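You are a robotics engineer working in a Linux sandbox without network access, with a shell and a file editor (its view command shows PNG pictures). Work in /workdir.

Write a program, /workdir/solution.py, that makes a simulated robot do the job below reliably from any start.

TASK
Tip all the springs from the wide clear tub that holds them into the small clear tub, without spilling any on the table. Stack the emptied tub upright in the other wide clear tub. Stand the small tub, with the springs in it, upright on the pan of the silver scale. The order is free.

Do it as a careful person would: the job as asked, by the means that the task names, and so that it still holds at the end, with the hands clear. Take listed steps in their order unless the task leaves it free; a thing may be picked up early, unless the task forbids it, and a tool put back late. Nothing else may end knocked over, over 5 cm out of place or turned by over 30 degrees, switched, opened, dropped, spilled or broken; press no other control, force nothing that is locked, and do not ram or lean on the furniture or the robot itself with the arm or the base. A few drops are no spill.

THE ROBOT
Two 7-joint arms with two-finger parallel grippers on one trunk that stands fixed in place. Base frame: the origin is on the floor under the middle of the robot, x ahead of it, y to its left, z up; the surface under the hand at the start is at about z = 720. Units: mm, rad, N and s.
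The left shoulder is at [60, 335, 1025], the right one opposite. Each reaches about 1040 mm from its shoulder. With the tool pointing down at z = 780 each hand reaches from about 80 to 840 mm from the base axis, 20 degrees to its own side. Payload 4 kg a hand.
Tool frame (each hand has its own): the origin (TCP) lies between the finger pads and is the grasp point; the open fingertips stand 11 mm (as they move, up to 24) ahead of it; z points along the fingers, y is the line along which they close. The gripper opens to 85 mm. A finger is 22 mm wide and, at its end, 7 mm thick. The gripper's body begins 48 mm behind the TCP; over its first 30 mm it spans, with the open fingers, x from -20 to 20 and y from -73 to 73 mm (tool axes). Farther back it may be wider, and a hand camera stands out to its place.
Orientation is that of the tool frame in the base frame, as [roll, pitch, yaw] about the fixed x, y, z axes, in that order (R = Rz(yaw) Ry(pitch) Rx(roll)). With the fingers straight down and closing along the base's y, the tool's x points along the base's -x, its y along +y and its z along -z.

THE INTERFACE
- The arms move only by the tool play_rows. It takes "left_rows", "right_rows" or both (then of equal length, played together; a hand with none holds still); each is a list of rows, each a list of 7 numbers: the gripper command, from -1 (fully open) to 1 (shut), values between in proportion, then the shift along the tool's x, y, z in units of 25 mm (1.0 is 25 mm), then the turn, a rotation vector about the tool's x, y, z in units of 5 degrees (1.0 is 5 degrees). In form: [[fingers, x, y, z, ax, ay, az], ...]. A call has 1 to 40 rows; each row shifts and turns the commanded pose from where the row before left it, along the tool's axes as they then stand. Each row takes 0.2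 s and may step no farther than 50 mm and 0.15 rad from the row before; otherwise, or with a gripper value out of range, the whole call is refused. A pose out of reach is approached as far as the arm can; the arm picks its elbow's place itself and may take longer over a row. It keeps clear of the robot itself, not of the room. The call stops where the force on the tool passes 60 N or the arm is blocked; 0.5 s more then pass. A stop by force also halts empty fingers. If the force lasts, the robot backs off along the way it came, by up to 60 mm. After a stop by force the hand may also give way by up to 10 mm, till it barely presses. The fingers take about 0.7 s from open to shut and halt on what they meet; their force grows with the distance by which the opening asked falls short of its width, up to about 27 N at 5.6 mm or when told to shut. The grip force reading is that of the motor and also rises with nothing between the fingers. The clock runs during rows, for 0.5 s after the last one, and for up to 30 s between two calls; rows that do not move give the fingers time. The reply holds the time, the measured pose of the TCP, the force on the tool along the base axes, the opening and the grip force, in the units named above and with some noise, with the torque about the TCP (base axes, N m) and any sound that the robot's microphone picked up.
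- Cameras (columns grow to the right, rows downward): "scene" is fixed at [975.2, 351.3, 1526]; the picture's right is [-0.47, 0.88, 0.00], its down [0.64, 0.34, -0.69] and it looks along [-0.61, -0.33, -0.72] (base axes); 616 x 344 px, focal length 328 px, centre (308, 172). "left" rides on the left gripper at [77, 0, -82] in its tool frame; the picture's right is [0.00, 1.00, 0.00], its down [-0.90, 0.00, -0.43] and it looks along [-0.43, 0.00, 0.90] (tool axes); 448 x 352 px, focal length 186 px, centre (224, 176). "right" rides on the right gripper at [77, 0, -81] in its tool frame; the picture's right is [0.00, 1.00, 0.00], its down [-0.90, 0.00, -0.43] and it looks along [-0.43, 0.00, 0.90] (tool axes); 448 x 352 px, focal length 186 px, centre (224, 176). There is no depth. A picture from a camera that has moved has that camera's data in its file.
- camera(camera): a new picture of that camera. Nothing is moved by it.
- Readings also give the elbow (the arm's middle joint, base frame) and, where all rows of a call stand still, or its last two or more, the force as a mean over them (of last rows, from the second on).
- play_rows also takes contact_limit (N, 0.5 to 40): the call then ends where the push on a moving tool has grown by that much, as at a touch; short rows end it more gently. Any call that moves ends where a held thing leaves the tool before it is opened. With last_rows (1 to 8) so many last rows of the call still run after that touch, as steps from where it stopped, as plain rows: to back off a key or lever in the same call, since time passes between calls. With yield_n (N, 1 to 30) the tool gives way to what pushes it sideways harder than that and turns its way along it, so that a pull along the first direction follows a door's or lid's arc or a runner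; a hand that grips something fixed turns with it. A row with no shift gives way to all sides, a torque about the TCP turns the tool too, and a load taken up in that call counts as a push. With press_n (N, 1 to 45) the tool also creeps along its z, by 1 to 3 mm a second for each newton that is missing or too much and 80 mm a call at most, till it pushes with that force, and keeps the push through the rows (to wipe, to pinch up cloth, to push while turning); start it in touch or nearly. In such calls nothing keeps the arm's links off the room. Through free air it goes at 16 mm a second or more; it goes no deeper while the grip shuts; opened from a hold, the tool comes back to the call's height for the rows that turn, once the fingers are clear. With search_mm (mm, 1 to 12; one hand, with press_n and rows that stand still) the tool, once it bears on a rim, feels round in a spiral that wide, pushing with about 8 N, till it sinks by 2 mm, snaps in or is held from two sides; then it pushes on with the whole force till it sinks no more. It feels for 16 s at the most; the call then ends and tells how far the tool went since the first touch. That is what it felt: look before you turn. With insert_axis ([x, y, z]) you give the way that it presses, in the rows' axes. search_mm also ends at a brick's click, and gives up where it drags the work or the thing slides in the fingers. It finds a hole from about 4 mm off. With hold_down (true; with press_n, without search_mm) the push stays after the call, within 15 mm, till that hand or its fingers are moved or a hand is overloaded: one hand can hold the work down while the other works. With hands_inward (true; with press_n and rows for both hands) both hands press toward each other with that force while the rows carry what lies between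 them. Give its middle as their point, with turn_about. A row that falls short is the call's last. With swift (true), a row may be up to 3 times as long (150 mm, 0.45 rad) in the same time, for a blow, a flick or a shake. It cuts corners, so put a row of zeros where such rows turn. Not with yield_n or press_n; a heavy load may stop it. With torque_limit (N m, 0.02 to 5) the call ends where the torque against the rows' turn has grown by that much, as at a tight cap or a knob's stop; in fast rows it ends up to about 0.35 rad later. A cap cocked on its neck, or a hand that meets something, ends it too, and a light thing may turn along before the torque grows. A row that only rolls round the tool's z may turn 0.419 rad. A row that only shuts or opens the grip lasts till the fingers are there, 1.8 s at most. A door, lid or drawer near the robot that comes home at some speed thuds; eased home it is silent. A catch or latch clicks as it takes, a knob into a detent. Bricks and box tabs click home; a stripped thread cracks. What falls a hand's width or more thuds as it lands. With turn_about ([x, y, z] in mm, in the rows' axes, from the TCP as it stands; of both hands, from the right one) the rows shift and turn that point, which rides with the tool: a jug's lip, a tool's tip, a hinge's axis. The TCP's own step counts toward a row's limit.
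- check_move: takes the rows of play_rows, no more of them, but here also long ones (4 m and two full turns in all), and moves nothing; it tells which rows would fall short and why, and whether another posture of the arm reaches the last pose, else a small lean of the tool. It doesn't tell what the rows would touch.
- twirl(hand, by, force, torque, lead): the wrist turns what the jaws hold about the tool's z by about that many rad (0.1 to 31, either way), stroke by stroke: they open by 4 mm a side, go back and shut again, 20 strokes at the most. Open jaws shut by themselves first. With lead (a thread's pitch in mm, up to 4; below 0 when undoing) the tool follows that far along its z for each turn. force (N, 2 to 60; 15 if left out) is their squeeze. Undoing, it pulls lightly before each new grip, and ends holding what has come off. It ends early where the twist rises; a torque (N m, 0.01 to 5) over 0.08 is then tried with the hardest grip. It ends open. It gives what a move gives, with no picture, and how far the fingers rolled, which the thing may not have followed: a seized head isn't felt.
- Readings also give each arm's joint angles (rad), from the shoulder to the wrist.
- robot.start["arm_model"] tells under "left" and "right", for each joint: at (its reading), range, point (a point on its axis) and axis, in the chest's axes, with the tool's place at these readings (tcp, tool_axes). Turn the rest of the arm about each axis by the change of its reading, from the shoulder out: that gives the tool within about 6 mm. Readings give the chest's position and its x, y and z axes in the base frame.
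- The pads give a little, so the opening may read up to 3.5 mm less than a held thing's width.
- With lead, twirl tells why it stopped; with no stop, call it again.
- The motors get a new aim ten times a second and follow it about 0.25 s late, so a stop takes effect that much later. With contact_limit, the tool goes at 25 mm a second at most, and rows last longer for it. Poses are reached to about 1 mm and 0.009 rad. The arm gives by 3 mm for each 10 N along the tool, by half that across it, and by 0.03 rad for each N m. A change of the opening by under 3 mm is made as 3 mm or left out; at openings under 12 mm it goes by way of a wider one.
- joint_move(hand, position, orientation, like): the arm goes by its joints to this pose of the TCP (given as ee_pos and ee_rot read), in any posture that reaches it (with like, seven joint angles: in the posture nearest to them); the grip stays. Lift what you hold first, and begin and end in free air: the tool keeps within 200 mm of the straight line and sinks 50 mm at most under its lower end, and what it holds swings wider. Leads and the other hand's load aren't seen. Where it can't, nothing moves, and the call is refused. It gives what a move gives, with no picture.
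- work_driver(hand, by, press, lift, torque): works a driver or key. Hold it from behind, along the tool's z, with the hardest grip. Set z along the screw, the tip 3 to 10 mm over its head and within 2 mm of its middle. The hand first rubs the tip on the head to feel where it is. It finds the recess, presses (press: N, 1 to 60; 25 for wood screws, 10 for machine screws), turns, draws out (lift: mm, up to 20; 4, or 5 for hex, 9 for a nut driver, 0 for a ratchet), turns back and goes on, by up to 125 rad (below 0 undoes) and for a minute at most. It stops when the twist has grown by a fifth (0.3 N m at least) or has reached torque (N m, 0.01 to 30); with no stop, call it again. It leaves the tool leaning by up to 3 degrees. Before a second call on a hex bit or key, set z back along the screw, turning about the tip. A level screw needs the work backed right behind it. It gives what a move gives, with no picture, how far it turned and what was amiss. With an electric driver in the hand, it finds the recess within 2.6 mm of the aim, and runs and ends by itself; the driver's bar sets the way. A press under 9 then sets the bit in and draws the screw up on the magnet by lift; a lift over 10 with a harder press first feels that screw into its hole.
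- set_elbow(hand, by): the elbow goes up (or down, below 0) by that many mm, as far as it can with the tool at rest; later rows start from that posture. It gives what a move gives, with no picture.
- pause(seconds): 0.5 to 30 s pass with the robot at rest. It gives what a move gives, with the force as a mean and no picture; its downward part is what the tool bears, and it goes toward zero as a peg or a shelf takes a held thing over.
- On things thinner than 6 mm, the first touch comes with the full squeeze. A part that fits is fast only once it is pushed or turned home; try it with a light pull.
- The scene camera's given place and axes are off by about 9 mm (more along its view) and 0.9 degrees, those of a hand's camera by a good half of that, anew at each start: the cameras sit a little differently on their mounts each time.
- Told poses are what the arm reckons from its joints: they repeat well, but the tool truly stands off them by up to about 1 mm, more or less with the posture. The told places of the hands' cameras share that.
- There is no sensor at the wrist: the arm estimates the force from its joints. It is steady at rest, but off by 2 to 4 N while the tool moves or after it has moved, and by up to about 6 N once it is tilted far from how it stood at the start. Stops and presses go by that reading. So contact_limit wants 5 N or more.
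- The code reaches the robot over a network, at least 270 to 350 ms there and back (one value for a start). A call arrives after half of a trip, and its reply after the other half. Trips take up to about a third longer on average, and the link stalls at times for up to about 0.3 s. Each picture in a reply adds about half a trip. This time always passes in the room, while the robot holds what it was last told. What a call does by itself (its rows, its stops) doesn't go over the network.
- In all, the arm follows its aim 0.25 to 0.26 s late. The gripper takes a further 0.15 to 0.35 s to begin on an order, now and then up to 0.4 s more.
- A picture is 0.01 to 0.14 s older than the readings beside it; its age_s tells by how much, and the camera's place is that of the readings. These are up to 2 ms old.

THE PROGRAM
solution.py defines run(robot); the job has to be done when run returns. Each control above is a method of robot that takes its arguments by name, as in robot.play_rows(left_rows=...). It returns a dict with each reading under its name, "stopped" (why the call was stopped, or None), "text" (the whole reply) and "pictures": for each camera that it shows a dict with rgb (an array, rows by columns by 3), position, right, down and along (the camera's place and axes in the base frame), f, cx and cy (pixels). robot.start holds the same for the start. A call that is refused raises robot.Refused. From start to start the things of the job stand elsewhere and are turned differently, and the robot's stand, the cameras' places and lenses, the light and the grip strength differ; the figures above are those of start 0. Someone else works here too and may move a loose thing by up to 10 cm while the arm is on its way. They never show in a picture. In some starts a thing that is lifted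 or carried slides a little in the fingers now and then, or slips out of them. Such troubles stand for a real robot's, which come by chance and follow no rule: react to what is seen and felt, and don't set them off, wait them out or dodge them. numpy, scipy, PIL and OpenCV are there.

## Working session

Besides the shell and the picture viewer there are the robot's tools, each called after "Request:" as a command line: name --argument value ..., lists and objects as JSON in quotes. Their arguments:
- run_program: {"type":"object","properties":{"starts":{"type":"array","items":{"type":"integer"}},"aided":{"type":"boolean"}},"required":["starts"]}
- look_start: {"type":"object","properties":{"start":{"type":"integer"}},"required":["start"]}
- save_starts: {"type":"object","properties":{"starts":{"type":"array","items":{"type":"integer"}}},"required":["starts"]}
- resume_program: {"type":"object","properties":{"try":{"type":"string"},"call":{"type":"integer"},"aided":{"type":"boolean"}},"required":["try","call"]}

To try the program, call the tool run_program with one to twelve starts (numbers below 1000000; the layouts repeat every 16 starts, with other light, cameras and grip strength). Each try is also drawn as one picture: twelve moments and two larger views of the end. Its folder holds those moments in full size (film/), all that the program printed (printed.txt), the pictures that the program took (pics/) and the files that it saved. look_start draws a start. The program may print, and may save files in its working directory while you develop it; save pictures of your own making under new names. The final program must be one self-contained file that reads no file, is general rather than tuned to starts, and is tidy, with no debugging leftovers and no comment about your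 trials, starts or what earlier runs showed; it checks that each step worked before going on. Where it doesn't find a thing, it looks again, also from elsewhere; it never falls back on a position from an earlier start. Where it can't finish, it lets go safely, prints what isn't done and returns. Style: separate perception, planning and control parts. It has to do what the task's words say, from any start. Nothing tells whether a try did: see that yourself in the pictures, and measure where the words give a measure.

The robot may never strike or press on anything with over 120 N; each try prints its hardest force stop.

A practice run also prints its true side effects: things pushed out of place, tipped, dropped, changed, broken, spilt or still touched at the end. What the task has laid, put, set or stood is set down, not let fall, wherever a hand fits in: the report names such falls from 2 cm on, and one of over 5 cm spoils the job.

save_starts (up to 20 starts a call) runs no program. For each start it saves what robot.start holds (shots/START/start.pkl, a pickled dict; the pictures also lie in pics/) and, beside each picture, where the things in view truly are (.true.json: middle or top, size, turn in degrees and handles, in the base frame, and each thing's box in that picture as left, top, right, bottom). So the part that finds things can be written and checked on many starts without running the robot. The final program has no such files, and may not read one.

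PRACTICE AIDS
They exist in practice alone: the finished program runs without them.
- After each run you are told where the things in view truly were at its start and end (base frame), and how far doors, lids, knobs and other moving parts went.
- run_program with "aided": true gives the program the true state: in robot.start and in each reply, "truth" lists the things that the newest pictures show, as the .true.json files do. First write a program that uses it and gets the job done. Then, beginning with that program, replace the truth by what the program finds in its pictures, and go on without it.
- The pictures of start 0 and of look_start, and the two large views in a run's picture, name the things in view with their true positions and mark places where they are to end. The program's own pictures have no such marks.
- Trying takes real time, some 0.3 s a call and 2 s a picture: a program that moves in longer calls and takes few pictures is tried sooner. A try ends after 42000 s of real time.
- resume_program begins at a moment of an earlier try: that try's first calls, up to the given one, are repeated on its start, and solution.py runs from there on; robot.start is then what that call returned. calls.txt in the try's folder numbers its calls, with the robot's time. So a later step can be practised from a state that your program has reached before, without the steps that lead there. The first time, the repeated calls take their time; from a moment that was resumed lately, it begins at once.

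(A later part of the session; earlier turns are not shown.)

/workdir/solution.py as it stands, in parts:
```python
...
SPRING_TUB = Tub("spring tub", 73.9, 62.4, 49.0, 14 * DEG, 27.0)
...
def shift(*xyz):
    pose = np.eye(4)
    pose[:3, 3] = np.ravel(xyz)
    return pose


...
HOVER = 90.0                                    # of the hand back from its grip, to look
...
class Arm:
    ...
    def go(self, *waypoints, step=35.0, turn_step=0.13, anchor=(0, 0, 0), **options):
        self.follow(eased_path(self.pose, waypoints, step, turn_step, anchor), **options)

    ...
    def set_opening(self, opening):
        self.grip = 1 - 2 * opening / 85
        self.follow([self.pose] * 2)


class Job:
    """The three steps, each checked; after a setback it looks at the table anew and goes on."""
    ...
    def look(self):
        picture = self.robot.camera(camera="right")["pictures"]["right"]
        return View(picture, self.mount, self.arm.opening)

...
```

```bash
cd /workdir && cat dev/p3.py
```

```text
# ----------------------------------------------------------------- control

class Setback(Exception):
    """A step did not go as planned."""


class Arm:
    """Moves one arm along poses and keeps its readings."""

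    def __init__(self, robot, side):
        self.robot, self.side, self.grip = robot, side, -1.0
        self._read(robot.start)

    def _read(self, reply):
        rotation = Rotation.from_euler("xyz", reply[f"{self.side}_ee_rot"])
        self.pose = shift(reply[f"{self.side}_ee_pos"]) @ turn(rotation.as_rotvec())
        self.opening = reply[f"{self.side}_opening"]

    def _rows(self, path):
        return {f"{self.side}_rows": rows_for(self.pose, path, self.grip)}

    def play(self, path, **options):
        """Go through these poses, one a row. Returns why it ended early, or None."""
        for first in range(0, len(path), 40):
            part = path[first:first + 40]
            tolerance = 6 + 0.02 * distance(self.pose, part[-1])
            reply = self.robot.play_rows(**self._rows(part), **options)
            self._read(reply)
            if reply["stopped"]:
                return reply["stopped"]
            if (distance(self.pose, part[-1]) > tolerance
                    or angle_between(self.pose, part[-1]) > 3 * DEG):
                return "the arm fell short"
        return None

    def follow(self, path, **options):
        ended = self.play(path, **options)
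        if ended:
            raise Setback(ended)

    def go(self, *waypoints, step=35.0, turn_step=0.13, anchor=(0, 0, 0), **options):
        self.follow(eased_path(self.pose, waypoints, step, turn_step, anchor), **options)

    def feel_to(self, *waypoints, force=7):
        """Go slowly through the waypoints; returns whether a touch ended the move."""
        path = eased_path(self.pose, waypoints, 4.5, 0.04)
        return self.play(path, contact_limit=force) is not None

    def travel_route(self, goal):
        """Waypoints that keep the empty hand over the tubs on its way."""
        ends = (self.pose, goal) if level_distance(self.pose, goal) > 15 else ()
        raised = [shift((TRAVEL_Z - p[2, 3]) * UP) @ p for p in ends if p[2, 3] < TRAVEL_Z - 15]
        return raised + [goal]

    def travel(self, goal):
        self.go(*self.travel_route(goal))

    def reaches(self, waypoints):
        """Whether the arm can pass through these poses from where it is."""
        path = []
        for a, b in zip([self.pose, *waypoints], waypoints):
            path += [blend(a, b, 0.5), b]
        try:
            return "every row is in reach" in self.robot.check_move(**self._rows(path))["text"]
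        except self.robot.Refused:
            return False

    def take_posture(self, goal, joints):
        angles = Rotation.from_matrix(goal[:3, :3]).as_euler("xyz")
        reply = self.robot.joint_move(hand=self.side, position=goal[:3, 3].tolist(),
                                      orientation=angles.tolist(), like=joints)
        self._read(reply)

    @property
    def holds_something(self):
        return self.grip > 0.99 and self.opening > 1.5

    def set_opening(self, opening):
        self.grip = 1 - 2 * opening / 85
        self.follow([self.pose] * 2)


class Job:
    """The three steps, each checked; after a setback it looks at the table anew and goes on."""

    def __init__(self, robot):
        self.robot = robot
        self.arm, self.idle_arm = Arm(robot, "right"), Arm(robot, "left")
        self.camera_to_tool = inverse(View(robot.start["pictures"]["right"]).told) @ self.arm.pose
        self.mount = None       # the hand camera's correction
        self.poses = {}         # where each tub stands, or last stood
        self.last_seen = {}     # where to look first for a tub that has to be found again
        self.pan = None
        self.held = None        # the tub in the fingers
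        self.hold = None        # its pose in the tool's frame
        self.pouring = None     # heading and tilt while the spring tub is tipped
        self.pour_begun = self.poured = self.emptied = False

    # Looking

    def look(self):
        picture = self.robot.camera(camera="right")["pictures"]["right"]
        return View(picture, self.mount, self.arm.opening)

    def tool_in(self, view):
        return view.told @ self.camera_to_tool

    def others(self, tub):
        return [(t, pose) for t, pose in self.poses.items() if t not in (tub, self.held)]

    def search(self, views, tub, last=None):
        """Find a tub, wherever it can stand at this stage of the job."""
        feet = [TABLE_Z]
        if self.poured and tub is not EMPTY_TUB:
            feet.append(TABLE_Z + (SCALE_HEIGHT if tub is SMALL_TUB else NEST_RISE))
        filled = tub is (SMALL_TUB if self.poured else SPRING_TUB)
        if self.pour_begun and not self.poured and tub is not EMPTY_TUB:
            filled = None
        return find_tub(views, tub, feet, filled, [pose for _, pose in self.others(tub)], last)

    def survey(self):
        """Find the three tubs and the pan with the empty hand."""
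        self.rise()
        self.arm.set_opening(85)
        self.settle_posture()
        views = [self.view_from(*station) for station in SURVEY]
        if self.mount is None:
            self.mount = calibrate_mount(views, self.tool_in(views[0]))
        self.last_seen.update(self.poses)
        self.poses, further = {}, list(WIDER_SURVEY)
        while True:
            self.locate_tubs(views)
            self.locate_pan(views)
            missing = [t.name for t in TUBS if t not in self.poses] + ["scale"] * (self.pan is None)
            if not missing:
                return
            if not further:
                raise Setback("not found: " + ", ".join(missing))
            views.append(self.view_from(*further.pop(0)))

    def locate_tubs(self, views):
        """Add the missing tubs that the views show standing, then those that have fallen."""
        for tub in (EMPTY_TUB, SPRING_TUB, SMALL_TUB):
            if tub not in self.poses:
                pose = self.search(views, tub, self.last_seen.get(tub))
                if pose is not None and confirmed(views, tub, pose):
                    self.poses[tub] = pose
        for tub, last in self.last_seen.items():
            if tub not in self.poses:
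                pose = find_fallen(views, tub, last, self.others(tub))
                if pose is not None:
                    self.poses[tub] = pose

    def locate_pan(self, views):
        pans = [pan for pan in map(find_pan, views) if pan is not None]
        if pans:
            self.pan = min(pans, key=lambda pan: sum(distance(pan, other) for other in pans))
        elif self.pan is not None and any(scale_moved(view, self.pan) for view in views):
            self.pan = None

    def view_from(self, place, degrees):
        self.arm.travel(survey_pose(place, degrees))
        return self.look()

    def track(self, view, tub):
        """Update where a standing tub is; returns how far that is from where it was."""
        before = self.poses[tub]
        seen = fit_standing(view, tub, before)
        if seen.support > 0.7 and seen.in_sight > 0.25:
            self.poses[tub] = seen.pose
        elif seen.support < 0.55 and seen.in_sight > 0.25:
            pose = self.search([view], tub)
            if pose is None:
                raise Setback(f"the {tub.name} is no longer where it was")
            self.poses[tub] = pose
        return level_distance(before, self.poses[tub])

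    def check_hold(self):
        """Measure how the tub sits in the fingers; returns the view that was used."""
        view, tub = self.look(), self.held
        tool = self.tool_in(view)
        seen = find_held(view, tub, tool @ self.hold)
        if seen.support > 0.7 and seen.in_sight > 0.25:
            hold = inverse(tool) @ seen.pose
            self.hold = hold @ turn(0, 0, heading_of(inverse(hold)[:3, 3]))
        if not self.arm.holds_something:
            raise Setback(f"the {tub.name} is not in the fingers")
        return view

    def require_firm_hold(self):
        swing = turn_between(inverse(pinch(self.held)), self.hold)
        if grip_left(self.held, self.hold) < 14 or np.linalg.norm(swing[:2]) > 14 * DEG:
            raise Setback(f"the {self.held.name} has slid in the fingers")

    # Handling

    def rise(self):
        self.arm.go(shift(max(0.0, TRAVEL_Z + 100 - self.arm.pose[2, 3]) * UP) @ self.arm.pose)

    def settle_posture(self):
        """Bring the arm into its working posture, where it is or at a survey station."""
        for goal in (survey_pose(*SURVEY[0]), self.arm.pose, survey_pose(*SURVEY[1])):
            try:
                return self.arm.take_posture(goal, WORK_POSTURE)
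            except self.robot.Refused:
                continue

    def first_in_reach(self, choices, waypoints_for, what):
        for choice in choices:
            if self.arm.reaches(waypoints_for(choice)):
                return choice
        raise Setback(f"{what} is out of reach")

    def pick(self, tub):
        """Pinch a tub by its wall and lift it, following it if it is moved meanwhile."""
        def grip(heading, back=0.0):
            return facing(self.poses[tub], heading) @ pinch(tub) @ shift(0, 0, -back)

        self.arm.set_opening(26)
        for _ in range(4):
            side = self.first_in_reach(grip_headings(tub, self.poses[tub], self.others(tub)),
                                       lambda h: self.arm.travel_route(grip(h, HOVER)) + [grip(h)],
                                       f"the {tub.name}")
            self.arm.travel(grip(side, HOVER))
            if self.track(self.look(), tub) > 12:
                continue
            hover = self.arm.pose
            self.arm.go(grip(side, tub.grip_depth + 12), step=15)
            if self.track(self.look(), tub) < 8:
                touched = self.arm.feel_to(grip(side), force=9)
                if self.track(self.look(), tub) < 6 and not touched:
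                    break
            self.arm.go(hover, step=15)
        else:
            raise Setback(f"the fingers did not get round the wall of the {tub.name}")
        self.held, self.hold = tub, inverse(self.arm.pose) @ facing(self.poses[tub], side)
        self.arm.set_opening(0)
        self.check_hold()
        self.arm.go(shift(20 * UP) @ self.arm.pose, step=6)
        self.check_hold()
        self.require_firm_hold()

    def held_pose(self):
        return self.arm.pose @ self.hold

    def tools_for(self, tub_poses):
        return [pose @ inverse(self.hold) for pose in tub_poses]

    def carry(self, *tub_poses):
        self.arm.go(*self.tools_for(tub_poses), step=20, turn_step=0.1, anchor=self.hold[:3, 3])

    def route_to(self, goal):
        return carry_route(self.held, self.held_pose(), goal, self.others(self.held))

    def bring_over(self, place, foot_z, clearance, what):
        """Carry the held tub to over a place on which it can then be set down."""
        tub = self.held

        def route(heading):
            return self.route_to(upright(tub, place, foot_z + clearance, heading))

        def whole_way(heading):
            return self.tools_for(route(heading) + [upright(tub, place, foot_z, heading)])

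        sides = grip_headings(tub, upright(tub, place, foot_z, 0), self.others(tub))
        self.carry(*route(self.first_in_reach(sides, whole_way, what)))

    def set_down(self, place, foot_z):
        """Lower the held tub till it stands, let go and back off."""
        tub, side = self.held, heading_of(self.held_pose()[:3, 0])
        self.carry(upright(tub, place, self.held_pose()[2, 3] - tub.height, side),
                   upright(tub, place, foot_z + 16, side))
        self.check_hold()
        self.poses[tub] = upright(tub, place, foot_z, side)
        self.arm.feel_to(*self.tools_for([shift(8 * UP) @ self.poses[tub], self.poses[tub]]))
        self.let_go()

    def let_go(self):
        self.held = None
        self.arm.set_opening(16)
        if self.arm.pose[2, 2] < -0.8:
            self.arm.go(self.arm.pose @ shift(0, 0, -HOVER), step=12)

    def put_back(self):
        """Stand the held tub where it last stood."""
        if self.pouring:
            self.tip_back()
        stood = self.poses[self.held]
        foot_z = stood[2, 3] - self.held.height
        self.check_hold()
        if level_distance(stood, self.held_pose()) > 20:
            self.bring_over(stood[:3, 3], foot_z, 25, "the tub's old place")
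        self.set_down(stood[:3, 3], foot_z)

    def put_down_here(self):
        """Lower the held tub straight down till it bears on something, and let go."""
        drop = self.held_pose()[2, 3] - self.held.height - TABLE_Z
        self.arm.feel_to(shift(-drop * UP) @ self.arm.pose)
        self.let_go()

    def free_the_hand(self):
        """After a setback, set down what is still held, or note where it was lost."""
        for way in (self.put_back, self.put_back, self.put_down_here):
            if self.held and self.arm.holds_something:
                self.tried(way)
        if self.held:
            self.last_seen[self.held] = self.held_pose()
            del self.poses[self.held]
            self.tried(self.let_go)
        self.pouring = None

    # The steps

    def pour_poses(self, side, tilts):
        small, other = self.poses[SMALL_TUB], self.poses[EMPTY_TUB]
        return [pour_pose(small, other, side, tilt) for tilt in tilts]

    def tip(self, goal, rows, jiggle=0):
        """Tilt the spring tub about its lip; new measurements are blended in on the way."""
        side, tilt = self.pouring
        tub_poses = self.pour_poses(side, np.linspace(tilt, goal, rows + 1))
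        path = jiggled(self.tools_for(tub_poses), side, jiggle)
        error = inverse(path[0]) @ self.arm.pose
        six = np.append(error[:3, 3], turn_between(path[0], self.arm.pose))
        fade = np.clip(1 - np.arange(len(path)) / min(5, len(path) - 1), 0, 1)
        try:
            self.arm.follow([pose @ nudge(share * six) for pose, share in zip(path, fade)][1:])
        finally:
            self.pouring = side, tilt_of(self.held_pose())

    def tip_back(self):
        self.tip(0.0, 2 + int(self.pouring[1] / (4 * DEG)))
        self.pouring = None

    def bring_beside_small_tub(self):
        """Carry the spring tub next to the small tub; returns the side from which to pour."""
        def approach(heading):
            beside = self.pour_poses(heading, [0.0])[0] @ shift(SMALL_TUB.radius + 15, 0, 0)
            return self.route_to(upright(SPRING_TUB, beside[:3, 3], CARRY_Z, heading)) + [beside]

        def whole_pour(heading):
            tipping = self.pour_poses(heading, np.linspace(0, POUR_STAGES[-1][0] * DEG, 10))
            return self.tools_for(approach(heading) + tipping)

        for _ in range(3):
            sides = pour_headings(self.poses[SMALL_TUB], self.poses[EMPTY_TUB])
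            side = self.first_in_reach(sides, whole_pour, "the small tub")
            self.carry(*approach(side))
            if self.track(self.check_hold(), SMALL_TUB) < 15:
                return side
        raise Setback("the small tub does not stay in its place")

    def shake_out(self, views):
        """Shake the tipped tub while springs are seen in it; returns whether it is empty."""
        def empty():
            poses = [self.tool_in(view) @ self.hold for view in views]
            return not springs_left(views, SPRING_TUB, poses)

        for _ in range(3):
            if empty():
                return True
            self.arm.follow([shift(8 * UP) @ self.arm.pose, self.arm.pose] * 5)
            views[-1] = self.check_hold()
        return empty()

    def pour(self):
        """Tip the springs slowly into the small tub, watching both tubs on the way."""
        self.pick(SPRING_TUB)
        side = self.bring_beside_small_tub()
        self.require_firm_hold()
        self.carry(*self.pour_poses(side, [0.0]))
        self.pouring, self.pour_begun = (side, 0.0), True
        views = []
        for degrees, rows, jiggle in POUR_STAGES:
            self.require_firm_hold()
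            self.tip(degrees * DEG, rows, jiggle)
            views.append(self.check_hold())
            if self.track(views[-1], SMALL_TUB) > 15:
                raise Setback("the small tub has moved")
        self.poured = True
        self.emptied = self.shake_out(views[-3:])
        self.tip_back()

    def stack(self):
        """Nest the emptied tub in the other wide tub."""
        if not self.nested():
            self.lower_into_other_tub()
        if self.nested() and not self.stacked(3.5 * DEG):
            self.press_level()
        if not self.stacked():
            raise Setback("the emptied tub does not sit upright in the other one")

    def lower_into_other_tub(self):
        if self.held is None:
            self.pick(SPRING_TUB)
        foot_z = TABLE_Z + NEST_RISE
        for _ in range(3):
            self.bring_over(self.poses[EMPTY_TUB][:3, 3], foot_z, 58, "the other wide tub")
            if self.track(self.check_hold(), EMPTY_TUB) < 15:
                break
        else:
            raise Setback("the other wide tub does not stay in its place")
        self.set_down(self.poses[EMPTY_TUB][:3, 3], foot_z)
        self.confirm_stack()

    def press_level(self):
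        """Push lightly on the middle of the nested tub's floor, which levels it."""
        floor = hand_down((*self.poses[EMPTY_TUB][:2, 3], TABLE_Z + NEST_RISE + SHUT_TIP + 1),
                          heading_of(-self.arm.pose[:3, 0]))
        self.arm.travel(shift(140 * UP) @ floor)
        self.arm.set_opening(0)
        if self.track(self.look(), SPRING_TUB) > 12:
            raise Setback("the stacked tubs have moved")
        self.arm.feel_to(floor)
        self.arm.go(shift(140 * UP) @ floor, step=15)
        self.confirm_stack()

    def confirm_stack(self):
        view = self.look()
        self.track(view, EMPTY_TUB)
        self.poses[SPRING_TUB] = shift(NEST_RISE * UP) @ self.poses[EMPTY_TUB]
        self.confirm(view, SPRING_TUB)

    def weigh(self):
        """Stand the small tub on the pan."""
        self.pick(SMALL_TUB)
        place = self.pan[:3, 3]
        self.bring_over(place, place[2], 24, "the scale")
        if scale_moved(self.check_hold(), self.pan):
            raise Setback("the scale is no longer where it was")
        self.set_down(place, place[2])
        view = self.look()
        self.confirm(view, SMALL_TUB)
        self.locate_pan([view])
        if not self.on_pan():
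            raise Setback("the small tub does not stand on the pan")

    def confirm(self, view, tub):
        """Measure how a tub stands that has just been let go."""
        self.last_seen[tub] = self.poses.pop(tub)
        seen = fit_rim([view], tub, self.last_seen[tub], LOOSE, (8, 5, 3, 3, 2))
        if not seen.sure:
            raise Setback(f"the {tub.name} is not seen where it was set down")
        self.poses[tub] = seen.pose

    def stacked(self, most_tilt=7 * DEG, most_off=10):
        upper, lower = self.poses.get(SPRING_TUB), self.poses.get(EMPTY_TUB)
        return (upper is not None and lower is not None and tilt_of(upper) < most_tilt
                and distance(upper, shift(NEST_RISE * UP) @ lower) < most_off)

    def nested(self):
        """Whether the spring tub sits in the other one, if not quite straight."""
        return self.stacked(14 * DEG, 22)

    def on_pan(self):
        small = self.poses.get(SMALL_TUB)
        return (small is not None and self.pan is not None and tilt_of(small) < 7 * DEG
                and level_distance(small, self.pan) < 22)

    def undone(self):
        steps = [(self.emptied, "the springs are not all tipped into the small tub"),
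                 (self.stacked(), "the emptied tub is not stacked in the other wide tub"),
                 (self.on_pan(), "the small tub is not on the scale's pan")]
        return [text for done, text in steps if not done]

    def attempt(self):
        """Look at the table and do what is still to be done."""
        self.survey()
        if not self.poured:
            self.pour()
        self.stack()
        if not self.on_pan():
            self.weigh()

    def tried(self, action):
        try:
            action()
            return True
        except (Setback, self.robot.Refused) as setback:
            print(f"Setback: {setback}")
            return False

    def do(self):
        self.tried(lambda: self.idle_arm.go(hand_down(IDLE_PLACE, 45 * DEG)))
        for _ in range(6):
            if self.tried(self.attempt):
                break
            self.free_the_hand()
        self.tried(self.rise)
        print("Not done: " + "; ".join(self.undone()) if self.undone() else "Done.")


def run(robot):
    Job(robot).do()
```

View /tmp/m.png

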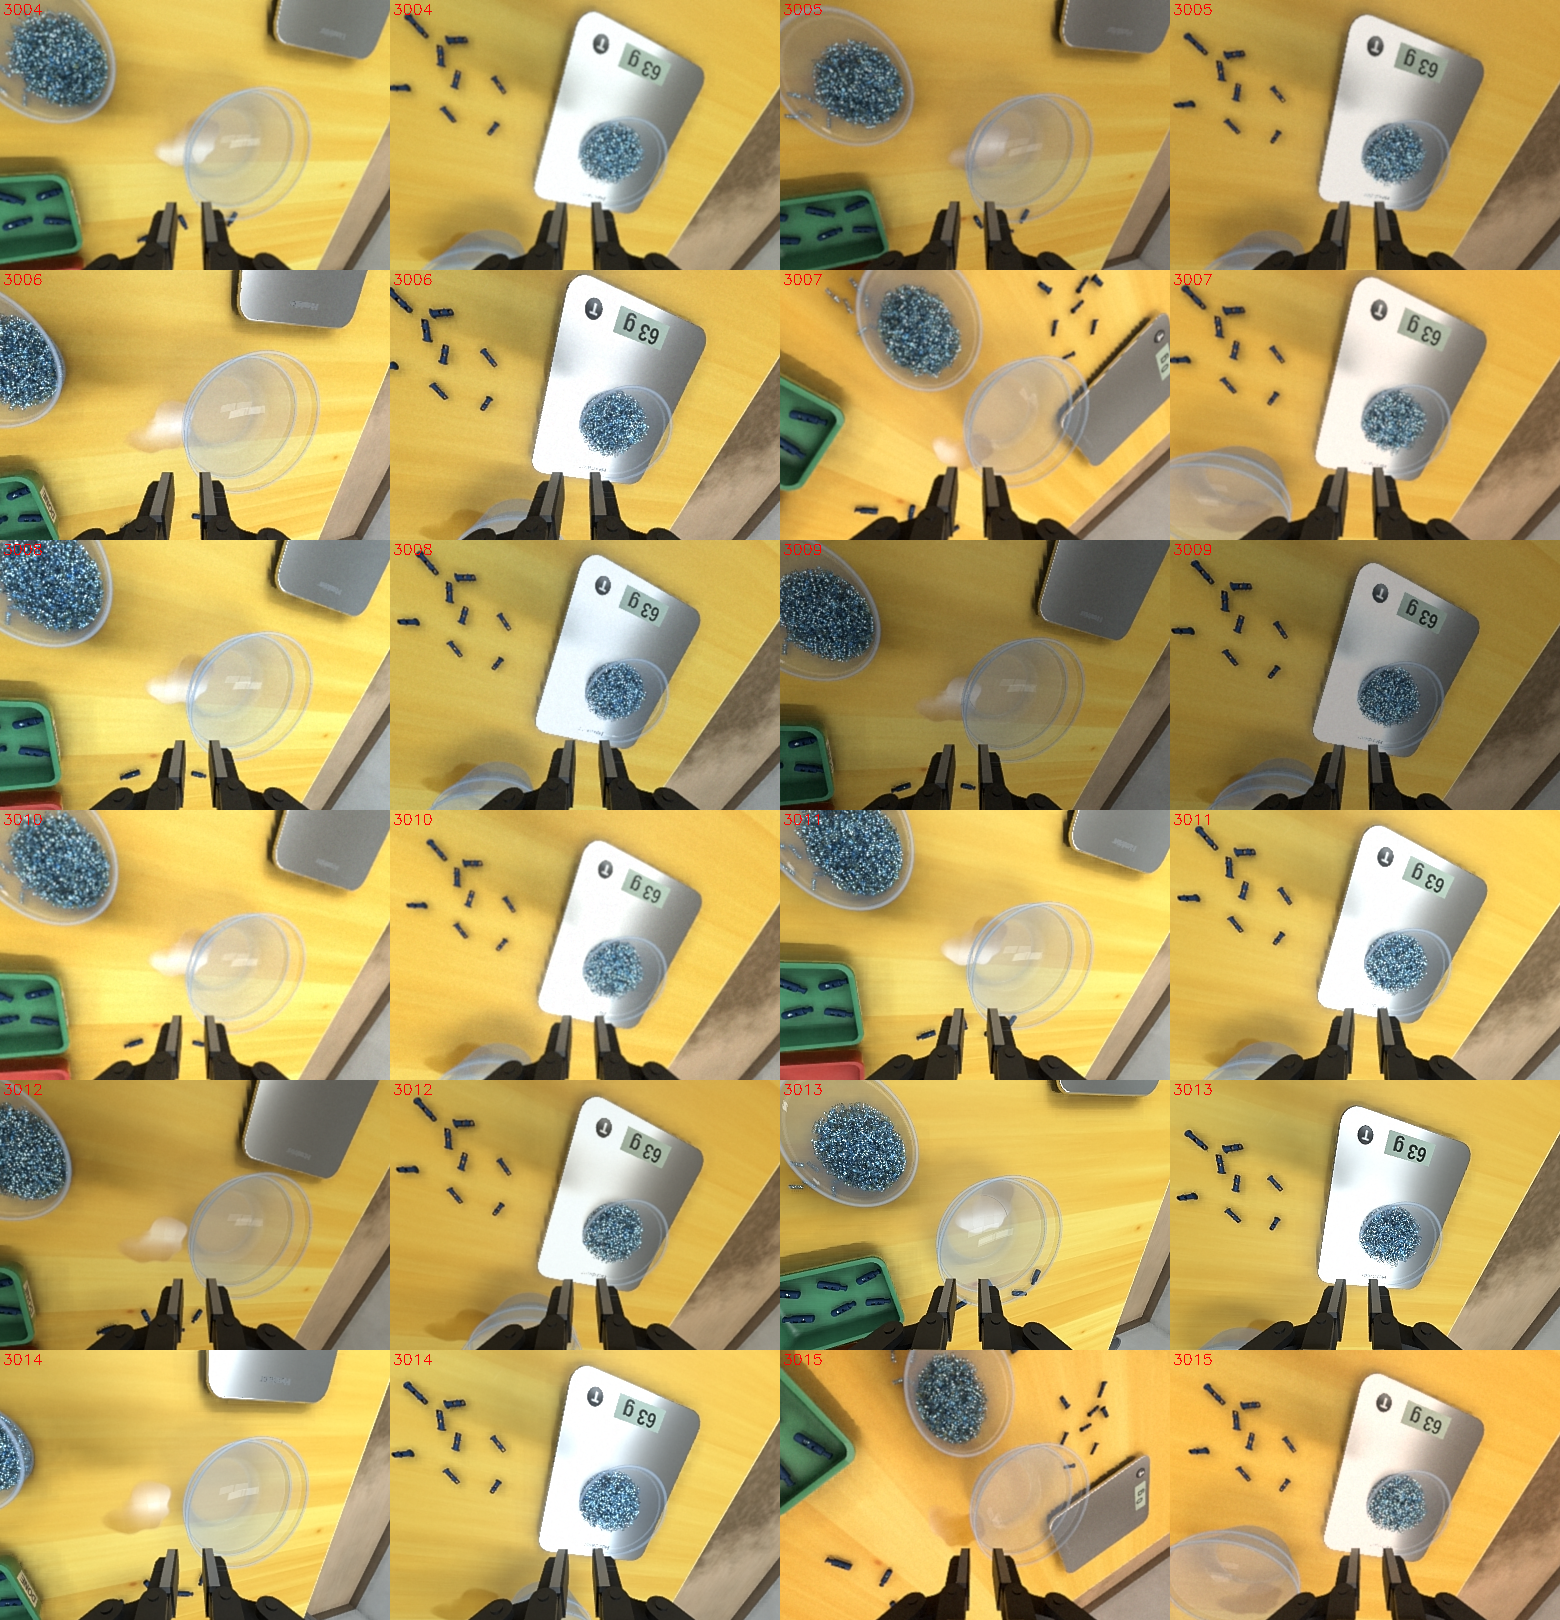

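```bash
cd /workdir && cat dev/p0.py dev/p2.py; cat runs/033_start3013/calls.txt | cut -c1-220 | tail -60; cat runs/033_start3013/printed.txt
```

```text
"""Tip the springs into the small tub, nest the emptied tub, stand the small tub on the scale.

Lengths are in mm and angles in rad; poses are 4x4 matrices. The pose of a tub has its
origin in the middle of its rim and its z along its axis; its x points to where it is held.
"""
from dataclasses import dataclass
from itertools import product

import cv2
import numpy as np
from scipy.spatial.transform import Rotation

DEG = np.pi / 180
UP = np.array([0.0, 0.0, 1.0])
TABLE_Z = 720.0


@dataclass(frozen=True)
class Tub:
    name: str
    radius: float       # of the middle of the rolled rim
    height: float       # of the middle of the rolled rim over the foot
    foot_radius: float
    lean: float         # of the wall where the fingers pinch it
    grip_depth: float   # of the fingertips under the rim


SPRING_TUB = Tub("spring tub", 73.9, 62.4, 49.0, 14 * DEG, 27.0)
EMPTY_TUB = Tub("other wide tub", 70.8, 62.4, 47.0, 14 * DEG, 27.0)
SMALL_TUB = Tub("small tub", 49.9, 56.4, 37.0, 10 * DEG, 22.0)
TUBS = (SPRING_TUB, EMPTY_TUB, SMALL_TUB)
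BEAD = 1.8                  # half the thickness of a rolled rim
NEST_RISE = 24.0            # of the spring tub's foot when it sits in the other wide tub
SCALE_SIZE = (220.0, 170.0)
SCALE_HEIGHT = 18.0
PAN_SHIFT = 18.0            # of the pan's middle from the scale's, away from the display


# ---------------------------------------------------------------- geometry

def unit(v):
    v = np.asarray(v, float)
    return v / np.maximum(np.linalg.norm(v, axis=-1, keepdims=True), 1e-9)


def shift(*xyz):
    pose = np.eye(4)
    pose[:3, 3] = np.ravel(xyz)
    return pose


def turn(*rotation_vector):
    pose = np.eye(4)
    pose[:3, :3] = cv2.Rodrigues(np.ravel(rotation_vector).astype(float))[0]
    return pose


def nudge(six):
    """The small pose made of three shifts and three turns."""
    return shift(six[:3]) @ turn(six[3:6])


def leaning(position, axis):
    """A pose at this position whose z lies along this axis."""
    return shift(position) @ turn(unit(np.cross(UP, axis)) * np.arccos(np.clip(axis[2], -1, 1)))


def inverse(pose):
    return np.linalg.inv(pose)


def apply(pose, points):
    return np.asarray(points, float) @ pose[:3, :3].T + pose[:3, 3]


def turn_between(a, b):
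    """Rotation vector from pose a to pose b, in a's axes."""
    return Rotation.from_matrix(a[:3, :3].T @ b[:3, :3]).as_rotvec()


def angle_between(a, b):
    return float(np.linalg.norm(turn_between(a, b)))


def distance(a, b):
    return float(np.linalg.norm(a[:3, 3] - b[:3, 3]))


def level_distance(a, b):
    return float(np.linalg.norm(a[:2, 3] - b[:2, 3]))


def tilt_of(pose):
    return float(np.arccos(np.clip(pose[2, 2], -1, 1)))


def heading_of(vector):
    return float(np.arctan2(vector[1], vector[0]))


def circle(radius, count, z=0.0):
    a = np.linspace(0, 2 * np.pi, count, endpoint=False)
    return np.stack([radius * np.cos(a), radius * np.sin(a), np.full(count, z)], -1)



# ---------------------------------------------------------------- planning

SHOULDER = np.array([60.0, -335.0, 1025.0])     # of the right arm, which does the work
WORK_POSTURE = [0.19, 0.55, -1.11, 1.35, 0.49, 1.53, 1.89]  # elbow out, room to turn the hand
IDLE_PLACE = (330, 520, 1150)                   # of the left hand, out of the way
WRIST = np.array([0.0, 0.0, -310.0])            # in the tool's frame
LOWEST_WRIST_Z = TABLE_Z + 105
TRAVEL_Z = TABLE_Z + 160                        # of the empty hand
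CARRY_Z = TABLE_Z + 42                          # of a carried tub's foot, over the small parts
SHUT_TIP = 24.0                                 # of the shut fingertips ahead of the TCP
HOVER = 90.0                                    # of the hand back from its grip, to look
LIP_OFFSET = 10.0                               # of the pouring lip short of the small tub's middle

# Stages of the pour: the tilt reached (degrees), the rows taken and the jiggle to and fro.
# Jiggled, the tangled springs trickle out instead of slumping as wide as the small tub.
POUR_STAGES = [(30, 16, 0), (50, 11, 0), (61, 16, 0), (72, 20, 0),
               *((tilt, 24, 8) for tilt in (77, 81, 84, 86, 88, 90, 92, 94, 97, 101, 108)),
               (118, 20, 0), (128, 12, 0), (134, 8, 0), (140, 8, 0)]

# Places of the hand camera and turns of the hand (degrees) that cover the work area.
SURVEY = [((290, 0, 1150), 0), ((560, -120, 1070), -10), ((660, -80, 1090), -170),
          ((570, 130, 1060), -90), ((330, 160, 1060), -50)]
WIDER_SURVEY = [((300, 220, 1130), 0), ((330, -200, 1130), 0), ((600, -330, 1100), -10),
                ((620, -120, 1100), -90), ((560, 130, 1050), -20)]


def hand_down(position, yaw):
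    return shift(position) @ turn(0, 0, yaw) @ turn(0, np.pi, 0)


def survey_pose(place, degrees):
    return hand_down(place, degrees * DEG) @ shift(-77, 0, 82)


def facing(pose, heading):
    """The same tub pose with its x toward this heading."""
    way = pose[:3, :3].T @ [np.cos(heading), np.sin(heading), 0]
    return pose @ turn(0, 0, heading_of(way))


def upright(tub, place, foot_z, heading):
    return shift(place[0], place[1], foot_z + tub.height) @ turn(0, 0, heading)


def pinch(tub):
    """The tool's pose, in the tub's frame, with one finger on each side of the wall."""
    at_rim = shift(tub.radius - 4, 0, 0) @ turn(0, tub.lean, 0) @ hand_down((0, 0, 0), np.pi / 2)
    return at_rim @ shift(0, 0, tub.grip_depth - SHUT_TIP)


def grip_left(tub, hold):
    """How far the fingertips reach under the rim; `hold` is the tub in the tool's frame."""
    return SHUT_TIP - apply(hold, [tub.radius - 4, 0, 0])[2]


def blend(a, b, share, anchor=(0, 0, 0)):
    """A tool pose between a and b. The anchor (tool frame) goes straight, and the hand
    turns about the vertical the way round that its last joint allows."""
    yaws = [(heading_of(p[:3, 0]) + np.pi / 2) % (2 * np.pi) for p in (a, b)]
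    rest_a, rest_b = turn(0, 0, -yaws[0]) @ a, turn(0, 0, -yaws[1]) @ b
    pose = (turn(0, 0, yaws[0] + share * (yaws[1] - yaws[0])) @ rest_a
            @ turn(share * turn_between(rest_a, rest_b)))
    pose[:3, 3] += (1 - share) * apply(a, anchor) + share * apply(b, anchor) - apply(pose, anchor)
    return pose


def eased_path(start, waypoints, step, turn_step, anchor=(0, 0, 0)):
    """One pose a row through the waypoints, starting and stopping gently at each."""
    path = []
    for a, b in zip([start, *waypoints], waypoints):
        rough = [blend(a, b, share, anchor) for share in np.linspace(0, 1, 5)]
        rows = sum(max(distance(p, q) / step, angle_between(p, q) / turn_step)
                   for p, q in zip(rough, rough[1:]))
        count = np.arange(1, int(np.ceil(rows + min(2, rows))) + 1)
        shares = np.cumsum(np.minimum(np.minimum(count, count[::-1]), 3))
        path += [blend(a, b, share / shares[-1], anchor) for share in shares]
    return path


def rows_for(start, path, grip):
    """The rows for play_rows that lead from the start through these poses."""
    def row(a, b):
        steps = np.append((inverse(a) @ b)[:3, 3] / 25, turn_between(a, b) / (5 * DEG))
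        return [grip, *steps.tolist()]

    return [row(a, b) for a, b in zip([start, *path], path)]


def gap_to_tub(tub, pose, points):
    """The least distance of these points from the tub's body; below 0 within it."""
    local = apply(inverse(pose), points)
    profile = np.float32([(-99, BEAD), (tub.radius + BEAD, BEAD), (tub.radius + BEAD, -BEAD),
                          (tub.radius - 3, -10), (tub.foot_radius + 2, -tub.height),
                          (-99, -tub.height)])
    return -max(cv2.pointPolygonTest(profile, (float(np.hypot(x, y)), float(z)), True)
                for x, y, z in local)


def grip_headings(tub, pose, others):
    """Sides on which to hold a tub at this pose, best first: toward the shoulder, which
    leans the hand away from the robot, clear of the other tubs, and from above."""
    def cost(heading):
        faced = facing(pose, heading)
        finger = apply(faced, [(tub.radius + 25, 0, z) for z in (-tub.grip_depth, 0, 6, 30)])
        crowding = sum(max(0, 43 - gap_to_tub(other, at, finger))
                       for other, at in others if level_distance(pose, at) > 30)
        slant = 180 - tilt_of(faced @ pinch(tub)) / DEG
        return abs(heading - home) / DEG + 3 * crowding + 8 * max(0, slant - 20)

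    home = heading_of(SHOULDER - pose[:3, 3]) - 10 * DEG
    return sorted(home + np.arange(-150, 151, 15) * DEG, key=cost)


def pour_pose(small, other, heading, tilt):
    """The spring tub tilted over the small tub, its lip as low as the standing rims allow."""
    rims = np.concatenate([apply(small, circle(SMALL_TUB.radius, 48)),
                           apply(other, circle(EMPTY_TUB.radius, 48))])
    margin = BEAD + np.interp(tilt, [40 * DEG, 70 * DEG], [12, 6])
    lowest = (shift(small[:3, 3]) @ turn(0, 0, heading) @ shift(LIP_OFFSET, 0, 0)
              @ turn(0, -tilt, 0) @ shift(SPRING_TUB.radius, 0, 0))
    floor = max(0.0, LOWEST_WRIST_Z - apply(lowest @ pinch(SPRING_TUB), WRIST)[2])
    rise = 110.0
    for _ in range(12):
        rise = max(floor, rise - gap_to_tub(SPRING_TUB, shift(rise * UP) @ lowest, rims) + margin)
    return shift(rise * UP) @ lowest


def jiggled(path, heading, by):
    """The path with its inner poses shifted by turns toward this heading and away from it."""
    way = by * np.array([np.cos(heading), np.sin(heading), 0])
    inner = [shift((-1) ** k * way) @ pose for k, pose in enumerate(path[1:-1])]
    return [path[0], *inner, path[-1]]


def pour_headings(small, other):
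    """Sides of the small tub from which to pour, best first. The level hand then lies across
    the arm's line of reach, its wrist at an easy distance from the shoulder."""
    def cost(heading):
        wrist = apply(pour_pose(small, other, heading, 105 * DEG) @ pinch(SPRING_TUB), WRIST)
        span = np.linalg.norm((wrist - SHOULDER)[:2])
        crowding = 150 - min(level_distance(pour_pose(small, other, heading, 0), other),
                             level_distance(shift(wrist), other))
        return abs(heading - across) / DEG + max(0, 370 - span, span - 620) + max(0, crowding) / 2

    across = heading_of(small[:3, 3] - SHOULDER) + 62 * DEG
    return sorted(across + np.arange(-40, 61, 10) * DEG, key=cost)


def carry_route(tub, start, goal, others):
    """Upright tub poses from start to over the goal: low and round the other tubs where
    there is a way, else over them."""
    a, b = start[:2, 3], goal[:2, 3]

    def passable(via):
        line = np.concatenate([np.linspace(a, via, 25), np.linspace(via, b, 25)])
        for other, at in others:
            gaps = np.linalg.norm(line - at[:2, 3], axis=1) - other.radius - tub.radius
            if gaps.min() < max(0, min(25, gaps[0] - 0.5, gaps[-1] - 0.5)):
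                return False
        return True

    def legs(via):
        return np.linalg.norm(via - a), np.linalg.norm(b - via)

    detours = [a + share * (b - a) + side * unit(b - a)[::-1] * (-1, 1)
               for share in (0, 0.25, 0.5, 0.75, 1) for side in range(-200, 201, 20)]
    via = next((v for v in [b] + sorted(detours, key=lambda v: sum(legs(v))) if passable(v)), None)
    foot_z = max(CARRY_Z, goal[2, 3] - tub.height)
    if via is None:
        via, foot_z = b, max(foot_z, *(at[2, 3] + 18 for _, at in others))
    first, last = (heading_of(p[:3, 0]) % (2 * np.pi) for p in (start, goal))
    route = [upright(tub, a, foot_z, first), upright(tub, b, foot_z, last)]
    if via is not b:
        share = legs(via)[0] / sum(legs(via))
        route.insert(1, upright(tub, via, foot_z, first + share * (last - first)))
    return route
40 93.8 s play_rows
41 94.1 s camera
42 99.9 s play_rows
43 100.2 s camera
44 106.1 s play_rows
45 106.4 s camera
46 112.3 s play_rows
47 112.6 s camera
48 118.5 s play_rows
49 118.8 s camera
50 124.7 s play_rows
51 125.0 s camera
52 130.9 s play_rows
53 131.2 s camera
54 137.0 s play_rows
55 137.3 s camera
56 143.2 s play_rows
57 143.6 s camera
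58 149.5 s play_rows
59 149.8 s camera
60 154.8 s play_rows
61 155.2 s camera
62 158.6 s play_rows
63 158.9 s camera
64 162.4 s play_rows
65 162.8 s camera
66 166.3 s play_rows
67 166.6 s camera
68 175.9 s play_rows
69 176.2 s check_move
70 181.0 s play_rows
71 181.3 s camera
72 183.5 s play_rows
73 183.9 s camera
74 185.6 s play_rows
75 187.2 s play_rows
76 190.0 s play_rows
77 190.3 s camera
78 192.8 s play_rows
79 193.2 s check_move
80 195.4 s play_rows
81 195.7 s camera
82 197.9 s play_rows
83 198.2 s camera
84 201.2 s play_rows
85 201.5 s camera
86 203.3 s play_rows
87 203.6 s camera
88 205.8 s play_rows
89 206.1 s camera
90 206.6 s check_move
91 212.0 s play_rows
92 212.3 s camera
93 213.7 s play_rows
94 214.1 s camera
95 216.7 s play_rows
96 218.3 s play_rows
97 221.1 s play_rows
98 221.4 s camera
99 223.5 s play_rows
Done.
```

```bash
cd /workdir && python3 - <<'E'
import glob,cv2,numpy as np
ims=[]
for run in ('runs/033_start3013','runs/033_start3004','runs/033_start3005'):
    p=sorted(glob.glob(run+'/pics/*right.png'))
    ims.append(np.hstack([cv2.imread(p[k]) for k in (-12,-11,-10,-9)]))
cv2.imwrite('/tmp/m.png',np.vstack(ims))
E
cat dev/rec.py; cat dev/common.py; cat dev/build.sh; cat runs/033_start3013/pics/095_right.json | head -50
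```

```text
# ---- practice recording
def run(robot):
    import pickle, sys
    log = open('log.txt', 'w'); shots = []
    def say(*a): log.write(' '.join(map(str, a)) + '\n'); log.flush()
    def where():
        f, names = sys._getframe(2), []
        while f:
            if f.f_code.co_name in ('survey', 'pick', 'pour', 'stack', 'weigh', 'set_down', 'free_the_hand', 'check_hold', 'let_go', 'tip', 'bring_over', 'press_level'): names.append(f.f_code.co_name)
            f = f.f_back
        return '.'.join(names[::-1])
    def state():
        j = job[0]
        t = ' '.join(f"{t.name[:3]}{np.round(p[:3,3]).astype(int).tolist()}/{tilt_of(p)/DEG:.0f}" for t, p in j.poses.items() if t is not j.held)
        if j.held:
            h = j.held_pose(); t += f" held mid{np.round(apply(h,[0,0,-j.held.height/2])).astype(int).tolist()}/{tilt_of(h)/DEG:.0f} depth {grip_left(j.held,j.hold):.1f} swing {np.round(turn_between(inverse(pinch(j.held)), j.hold)/DEG,1).tolist()}"
        return t
    class Spy:
        start, Refused = robot.start, robot.Refused
        def __getattr__(s, name):
            def call(**k):
                w = where()
                if last[0] == 'camera': say('   belief', state())
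                last[0] = name
                try: r = getattr(robot, name)(**k)
                except robot.Refused as e: say(n[0], name, w, 'REFUSED', e); raise
                n[0] += 1
                if name == 'camera':
                    j = job[0]
                    shots.append({**r, 'label': w, 'call': n[0], 'right_opening': j.arm.opening, 'mount': j.mount, 'hold': j.hold, 'held': j.held and j.held.name, 'poses': {t.name: p for t, p in j.poses.items()}, 'c2t': j.camera_to_tool, 'pan': j.pan})
                    say(n[0], 'SNAP', len(shots) - 1, w, ' '.join(f"{t['name'][:7]}{[int(c) for c in t['centre']]}/{t['tilt']}" for t in r.get('truth', []) if t['name'].endswith('tub')))
                elif name == 'check_move': say(n[0], name, w, r['text'][:150].replace('\n', ' '))
                else:
                    h = 'left' if 'left_rows' in k else 'right'
                    extra = [l for l in r['text'].split('\n') if not l.startswith(('left', 'right', 'time', 'chest'))]
                    say(n[0], w, 't', r['time'], r[h + '_ee_pos'], 'F', r[h + '_contact_force'], 'o', r[h + '_opening'], 'q', np.round(r[h + '_joint angles'], 1).tolist(), *extra)
                return r
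            return call
    job, n, last = [None], [0], [None]
    job[0] = Job(Spy())
    try: globals().get('experiment', Job.do)(job[0])
    finally:
        say('   belief', state(), 'pan', None if job[0].pan is None else job[0].pan[:3,3])
        pickle.dump(shots, open('shots.pkl', 'wb'))
import pickle,glob,os,sys
for f in ['p0','p1','p2','p3']:
    if os.path.exists(f'/workdir/dev/{f}.py'): exec(open(f'/workdir/dev/{f}.py').read())
np.set_printoptions(precision=2,suppress=True,linewidth=170)
NAMES={'clear spring tub':SPRING_TUB,'small packing tub':SMALL_TUB,'empty clear tub':EMPTY_TUB}
def load(run): return pickle.load(open(f'{run}/shots.pkl','rb'))
def tr(r): return {t['name']:t for t in r.get('truth',[])}
def tool(r): 
    T=shift(r['right_ee_pos']); T[:3,:3]=Rotation.from_euler('xyz',r['right_ee_rot']).as_matrix(); return T
def opening(r):
    if 'right_opening' in r: return r['right_opening']
    l=r['label']
    return 85 if 'survey' in l else 30 if l.startswith(('hover','near','at ','again')) else 20 if l.endswith(('open','done')) else 5
def view(r,m=None): return View(r['pictures']['right'],m,opening(r))
_d=pickle.load(open('/workdir/shots/0/start.pkl','rb')); CAM=inverse(tool(_d))@view(_d).told
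def nominal(tub,r,depth,lean):
    u=np.array([1.,0,0]); z=-np.cos(lean)*UP-np.sin(lean)*u; y=-(np.cos(lean)*u-np.sin(lean)*UP)
    T=shift(r*u+z*(depth-24)); T[:3,:3]=np.column_stack([np.cross(y,z),y,z]); return inverse(T)
def err(pose,tub,t):
    return apply(pose,[0,0,-tub.height+t['size'][2]/2])-t['centre'],tilt_of(pose)/DEG-t['tilt']
def draw(v,items,sc=.6,label=''):
    im=v.rgb[...,::-1].astype(np.uint8).copy()
    cv2.drawContours(im,cv2.findContours(np.uint8(v.springs),0,1)[0],-1,(0,255,0),1)
    im=cv2.resize(im,None,fx=sc,fy=sc,interpolation=cv2.INTER_AREA if sc<1 else cv2.INTER_CUBIC)
    for tub,P in items:
        for p in v.project(apply(P,circle(tub.radius,36))): cv2.circle(im,tuple(int(a) for a in np.clip((p+.5)*sc,-9,9999)),1,(0,0,255),-1)
    cv2.putText(im,label,(2,12),0,0.4,(0,0,255),1)
    return im
def sheet(ims,cols):
    ims=list(ims)
    while len(ims)%cols: ims.append(ims[0]*0)
    cv2.imwrite('/tmp/m.png',np.vstack([np.hstack(ims[i:i+cols]) for i in range(0,len(ims),cols)]))
#!/bin/bash
cd /workdir/dev; cat p0.py p1.py p2.py p3.py "$@" > ../solution.py; python3 -m py_compile ../solution.py
{"position": [494.4, -214.6, 882.4], "right": [0.9449, -0.076, 0.3184], "down": [-0.2101, -0.8865, 0.4122], "along": [0.2509, -0.4564, -0.8537], "f": 185.5, "cx": 224.0, "cy": 176.0, "age_s": 0.108}
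```

View /tmp/m.png

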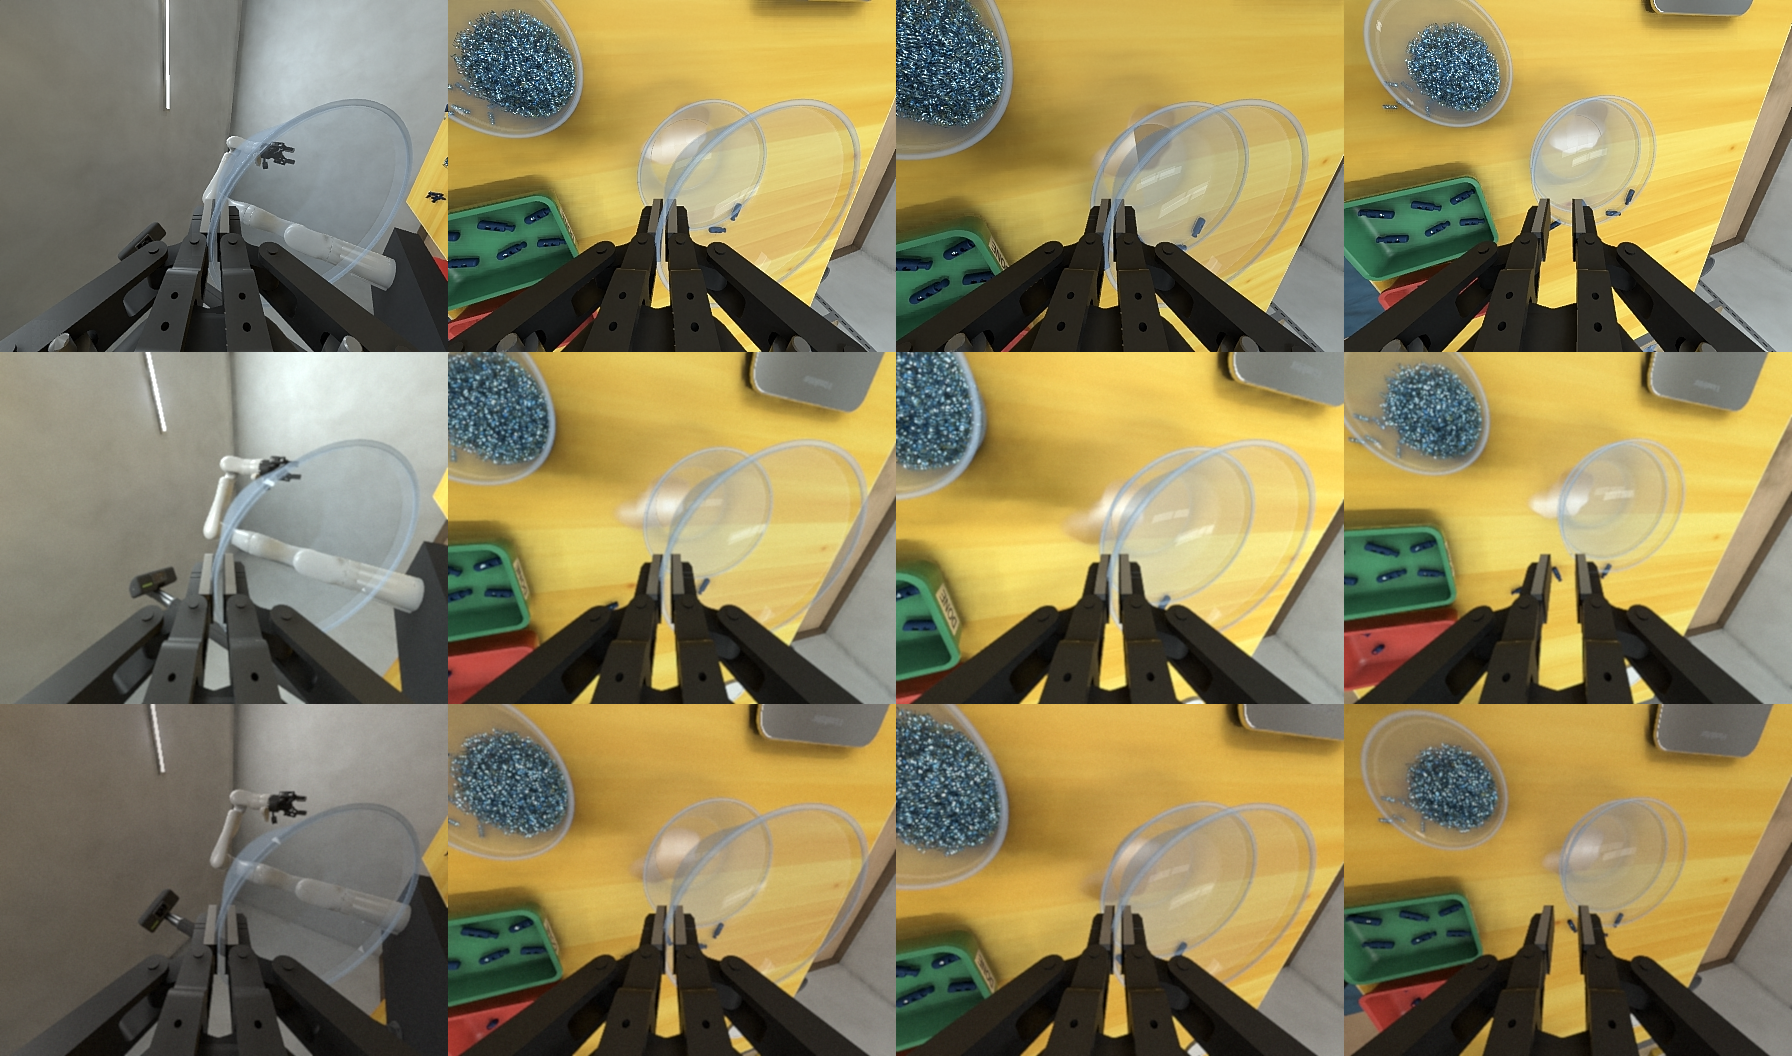

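```bash
cd /workdir/dev && cp ../solution.py final_033.py && cat > e11.py <<'E'

def _let_go(self):
    tub = self.held
    self.look()
    self.held = None
    self.arm.set_opening(16)
    self.look()
    if tub is SPRING_TUB:
        for k in range(3):
            self.arm.go(self.arm.pose @ shift(0, 0, -15), step=12)
            self.look()
        self.arm.go(self.arm.pose @ shift(0, 0, -45), step=12)
    else:
        self.arm.go(self.arm.pose @ shift(0, 0, -HOVER), step=12)
Job.let_go = _let_go
E
./build.sh rec.py e11.py
```

```text
(no output)
```

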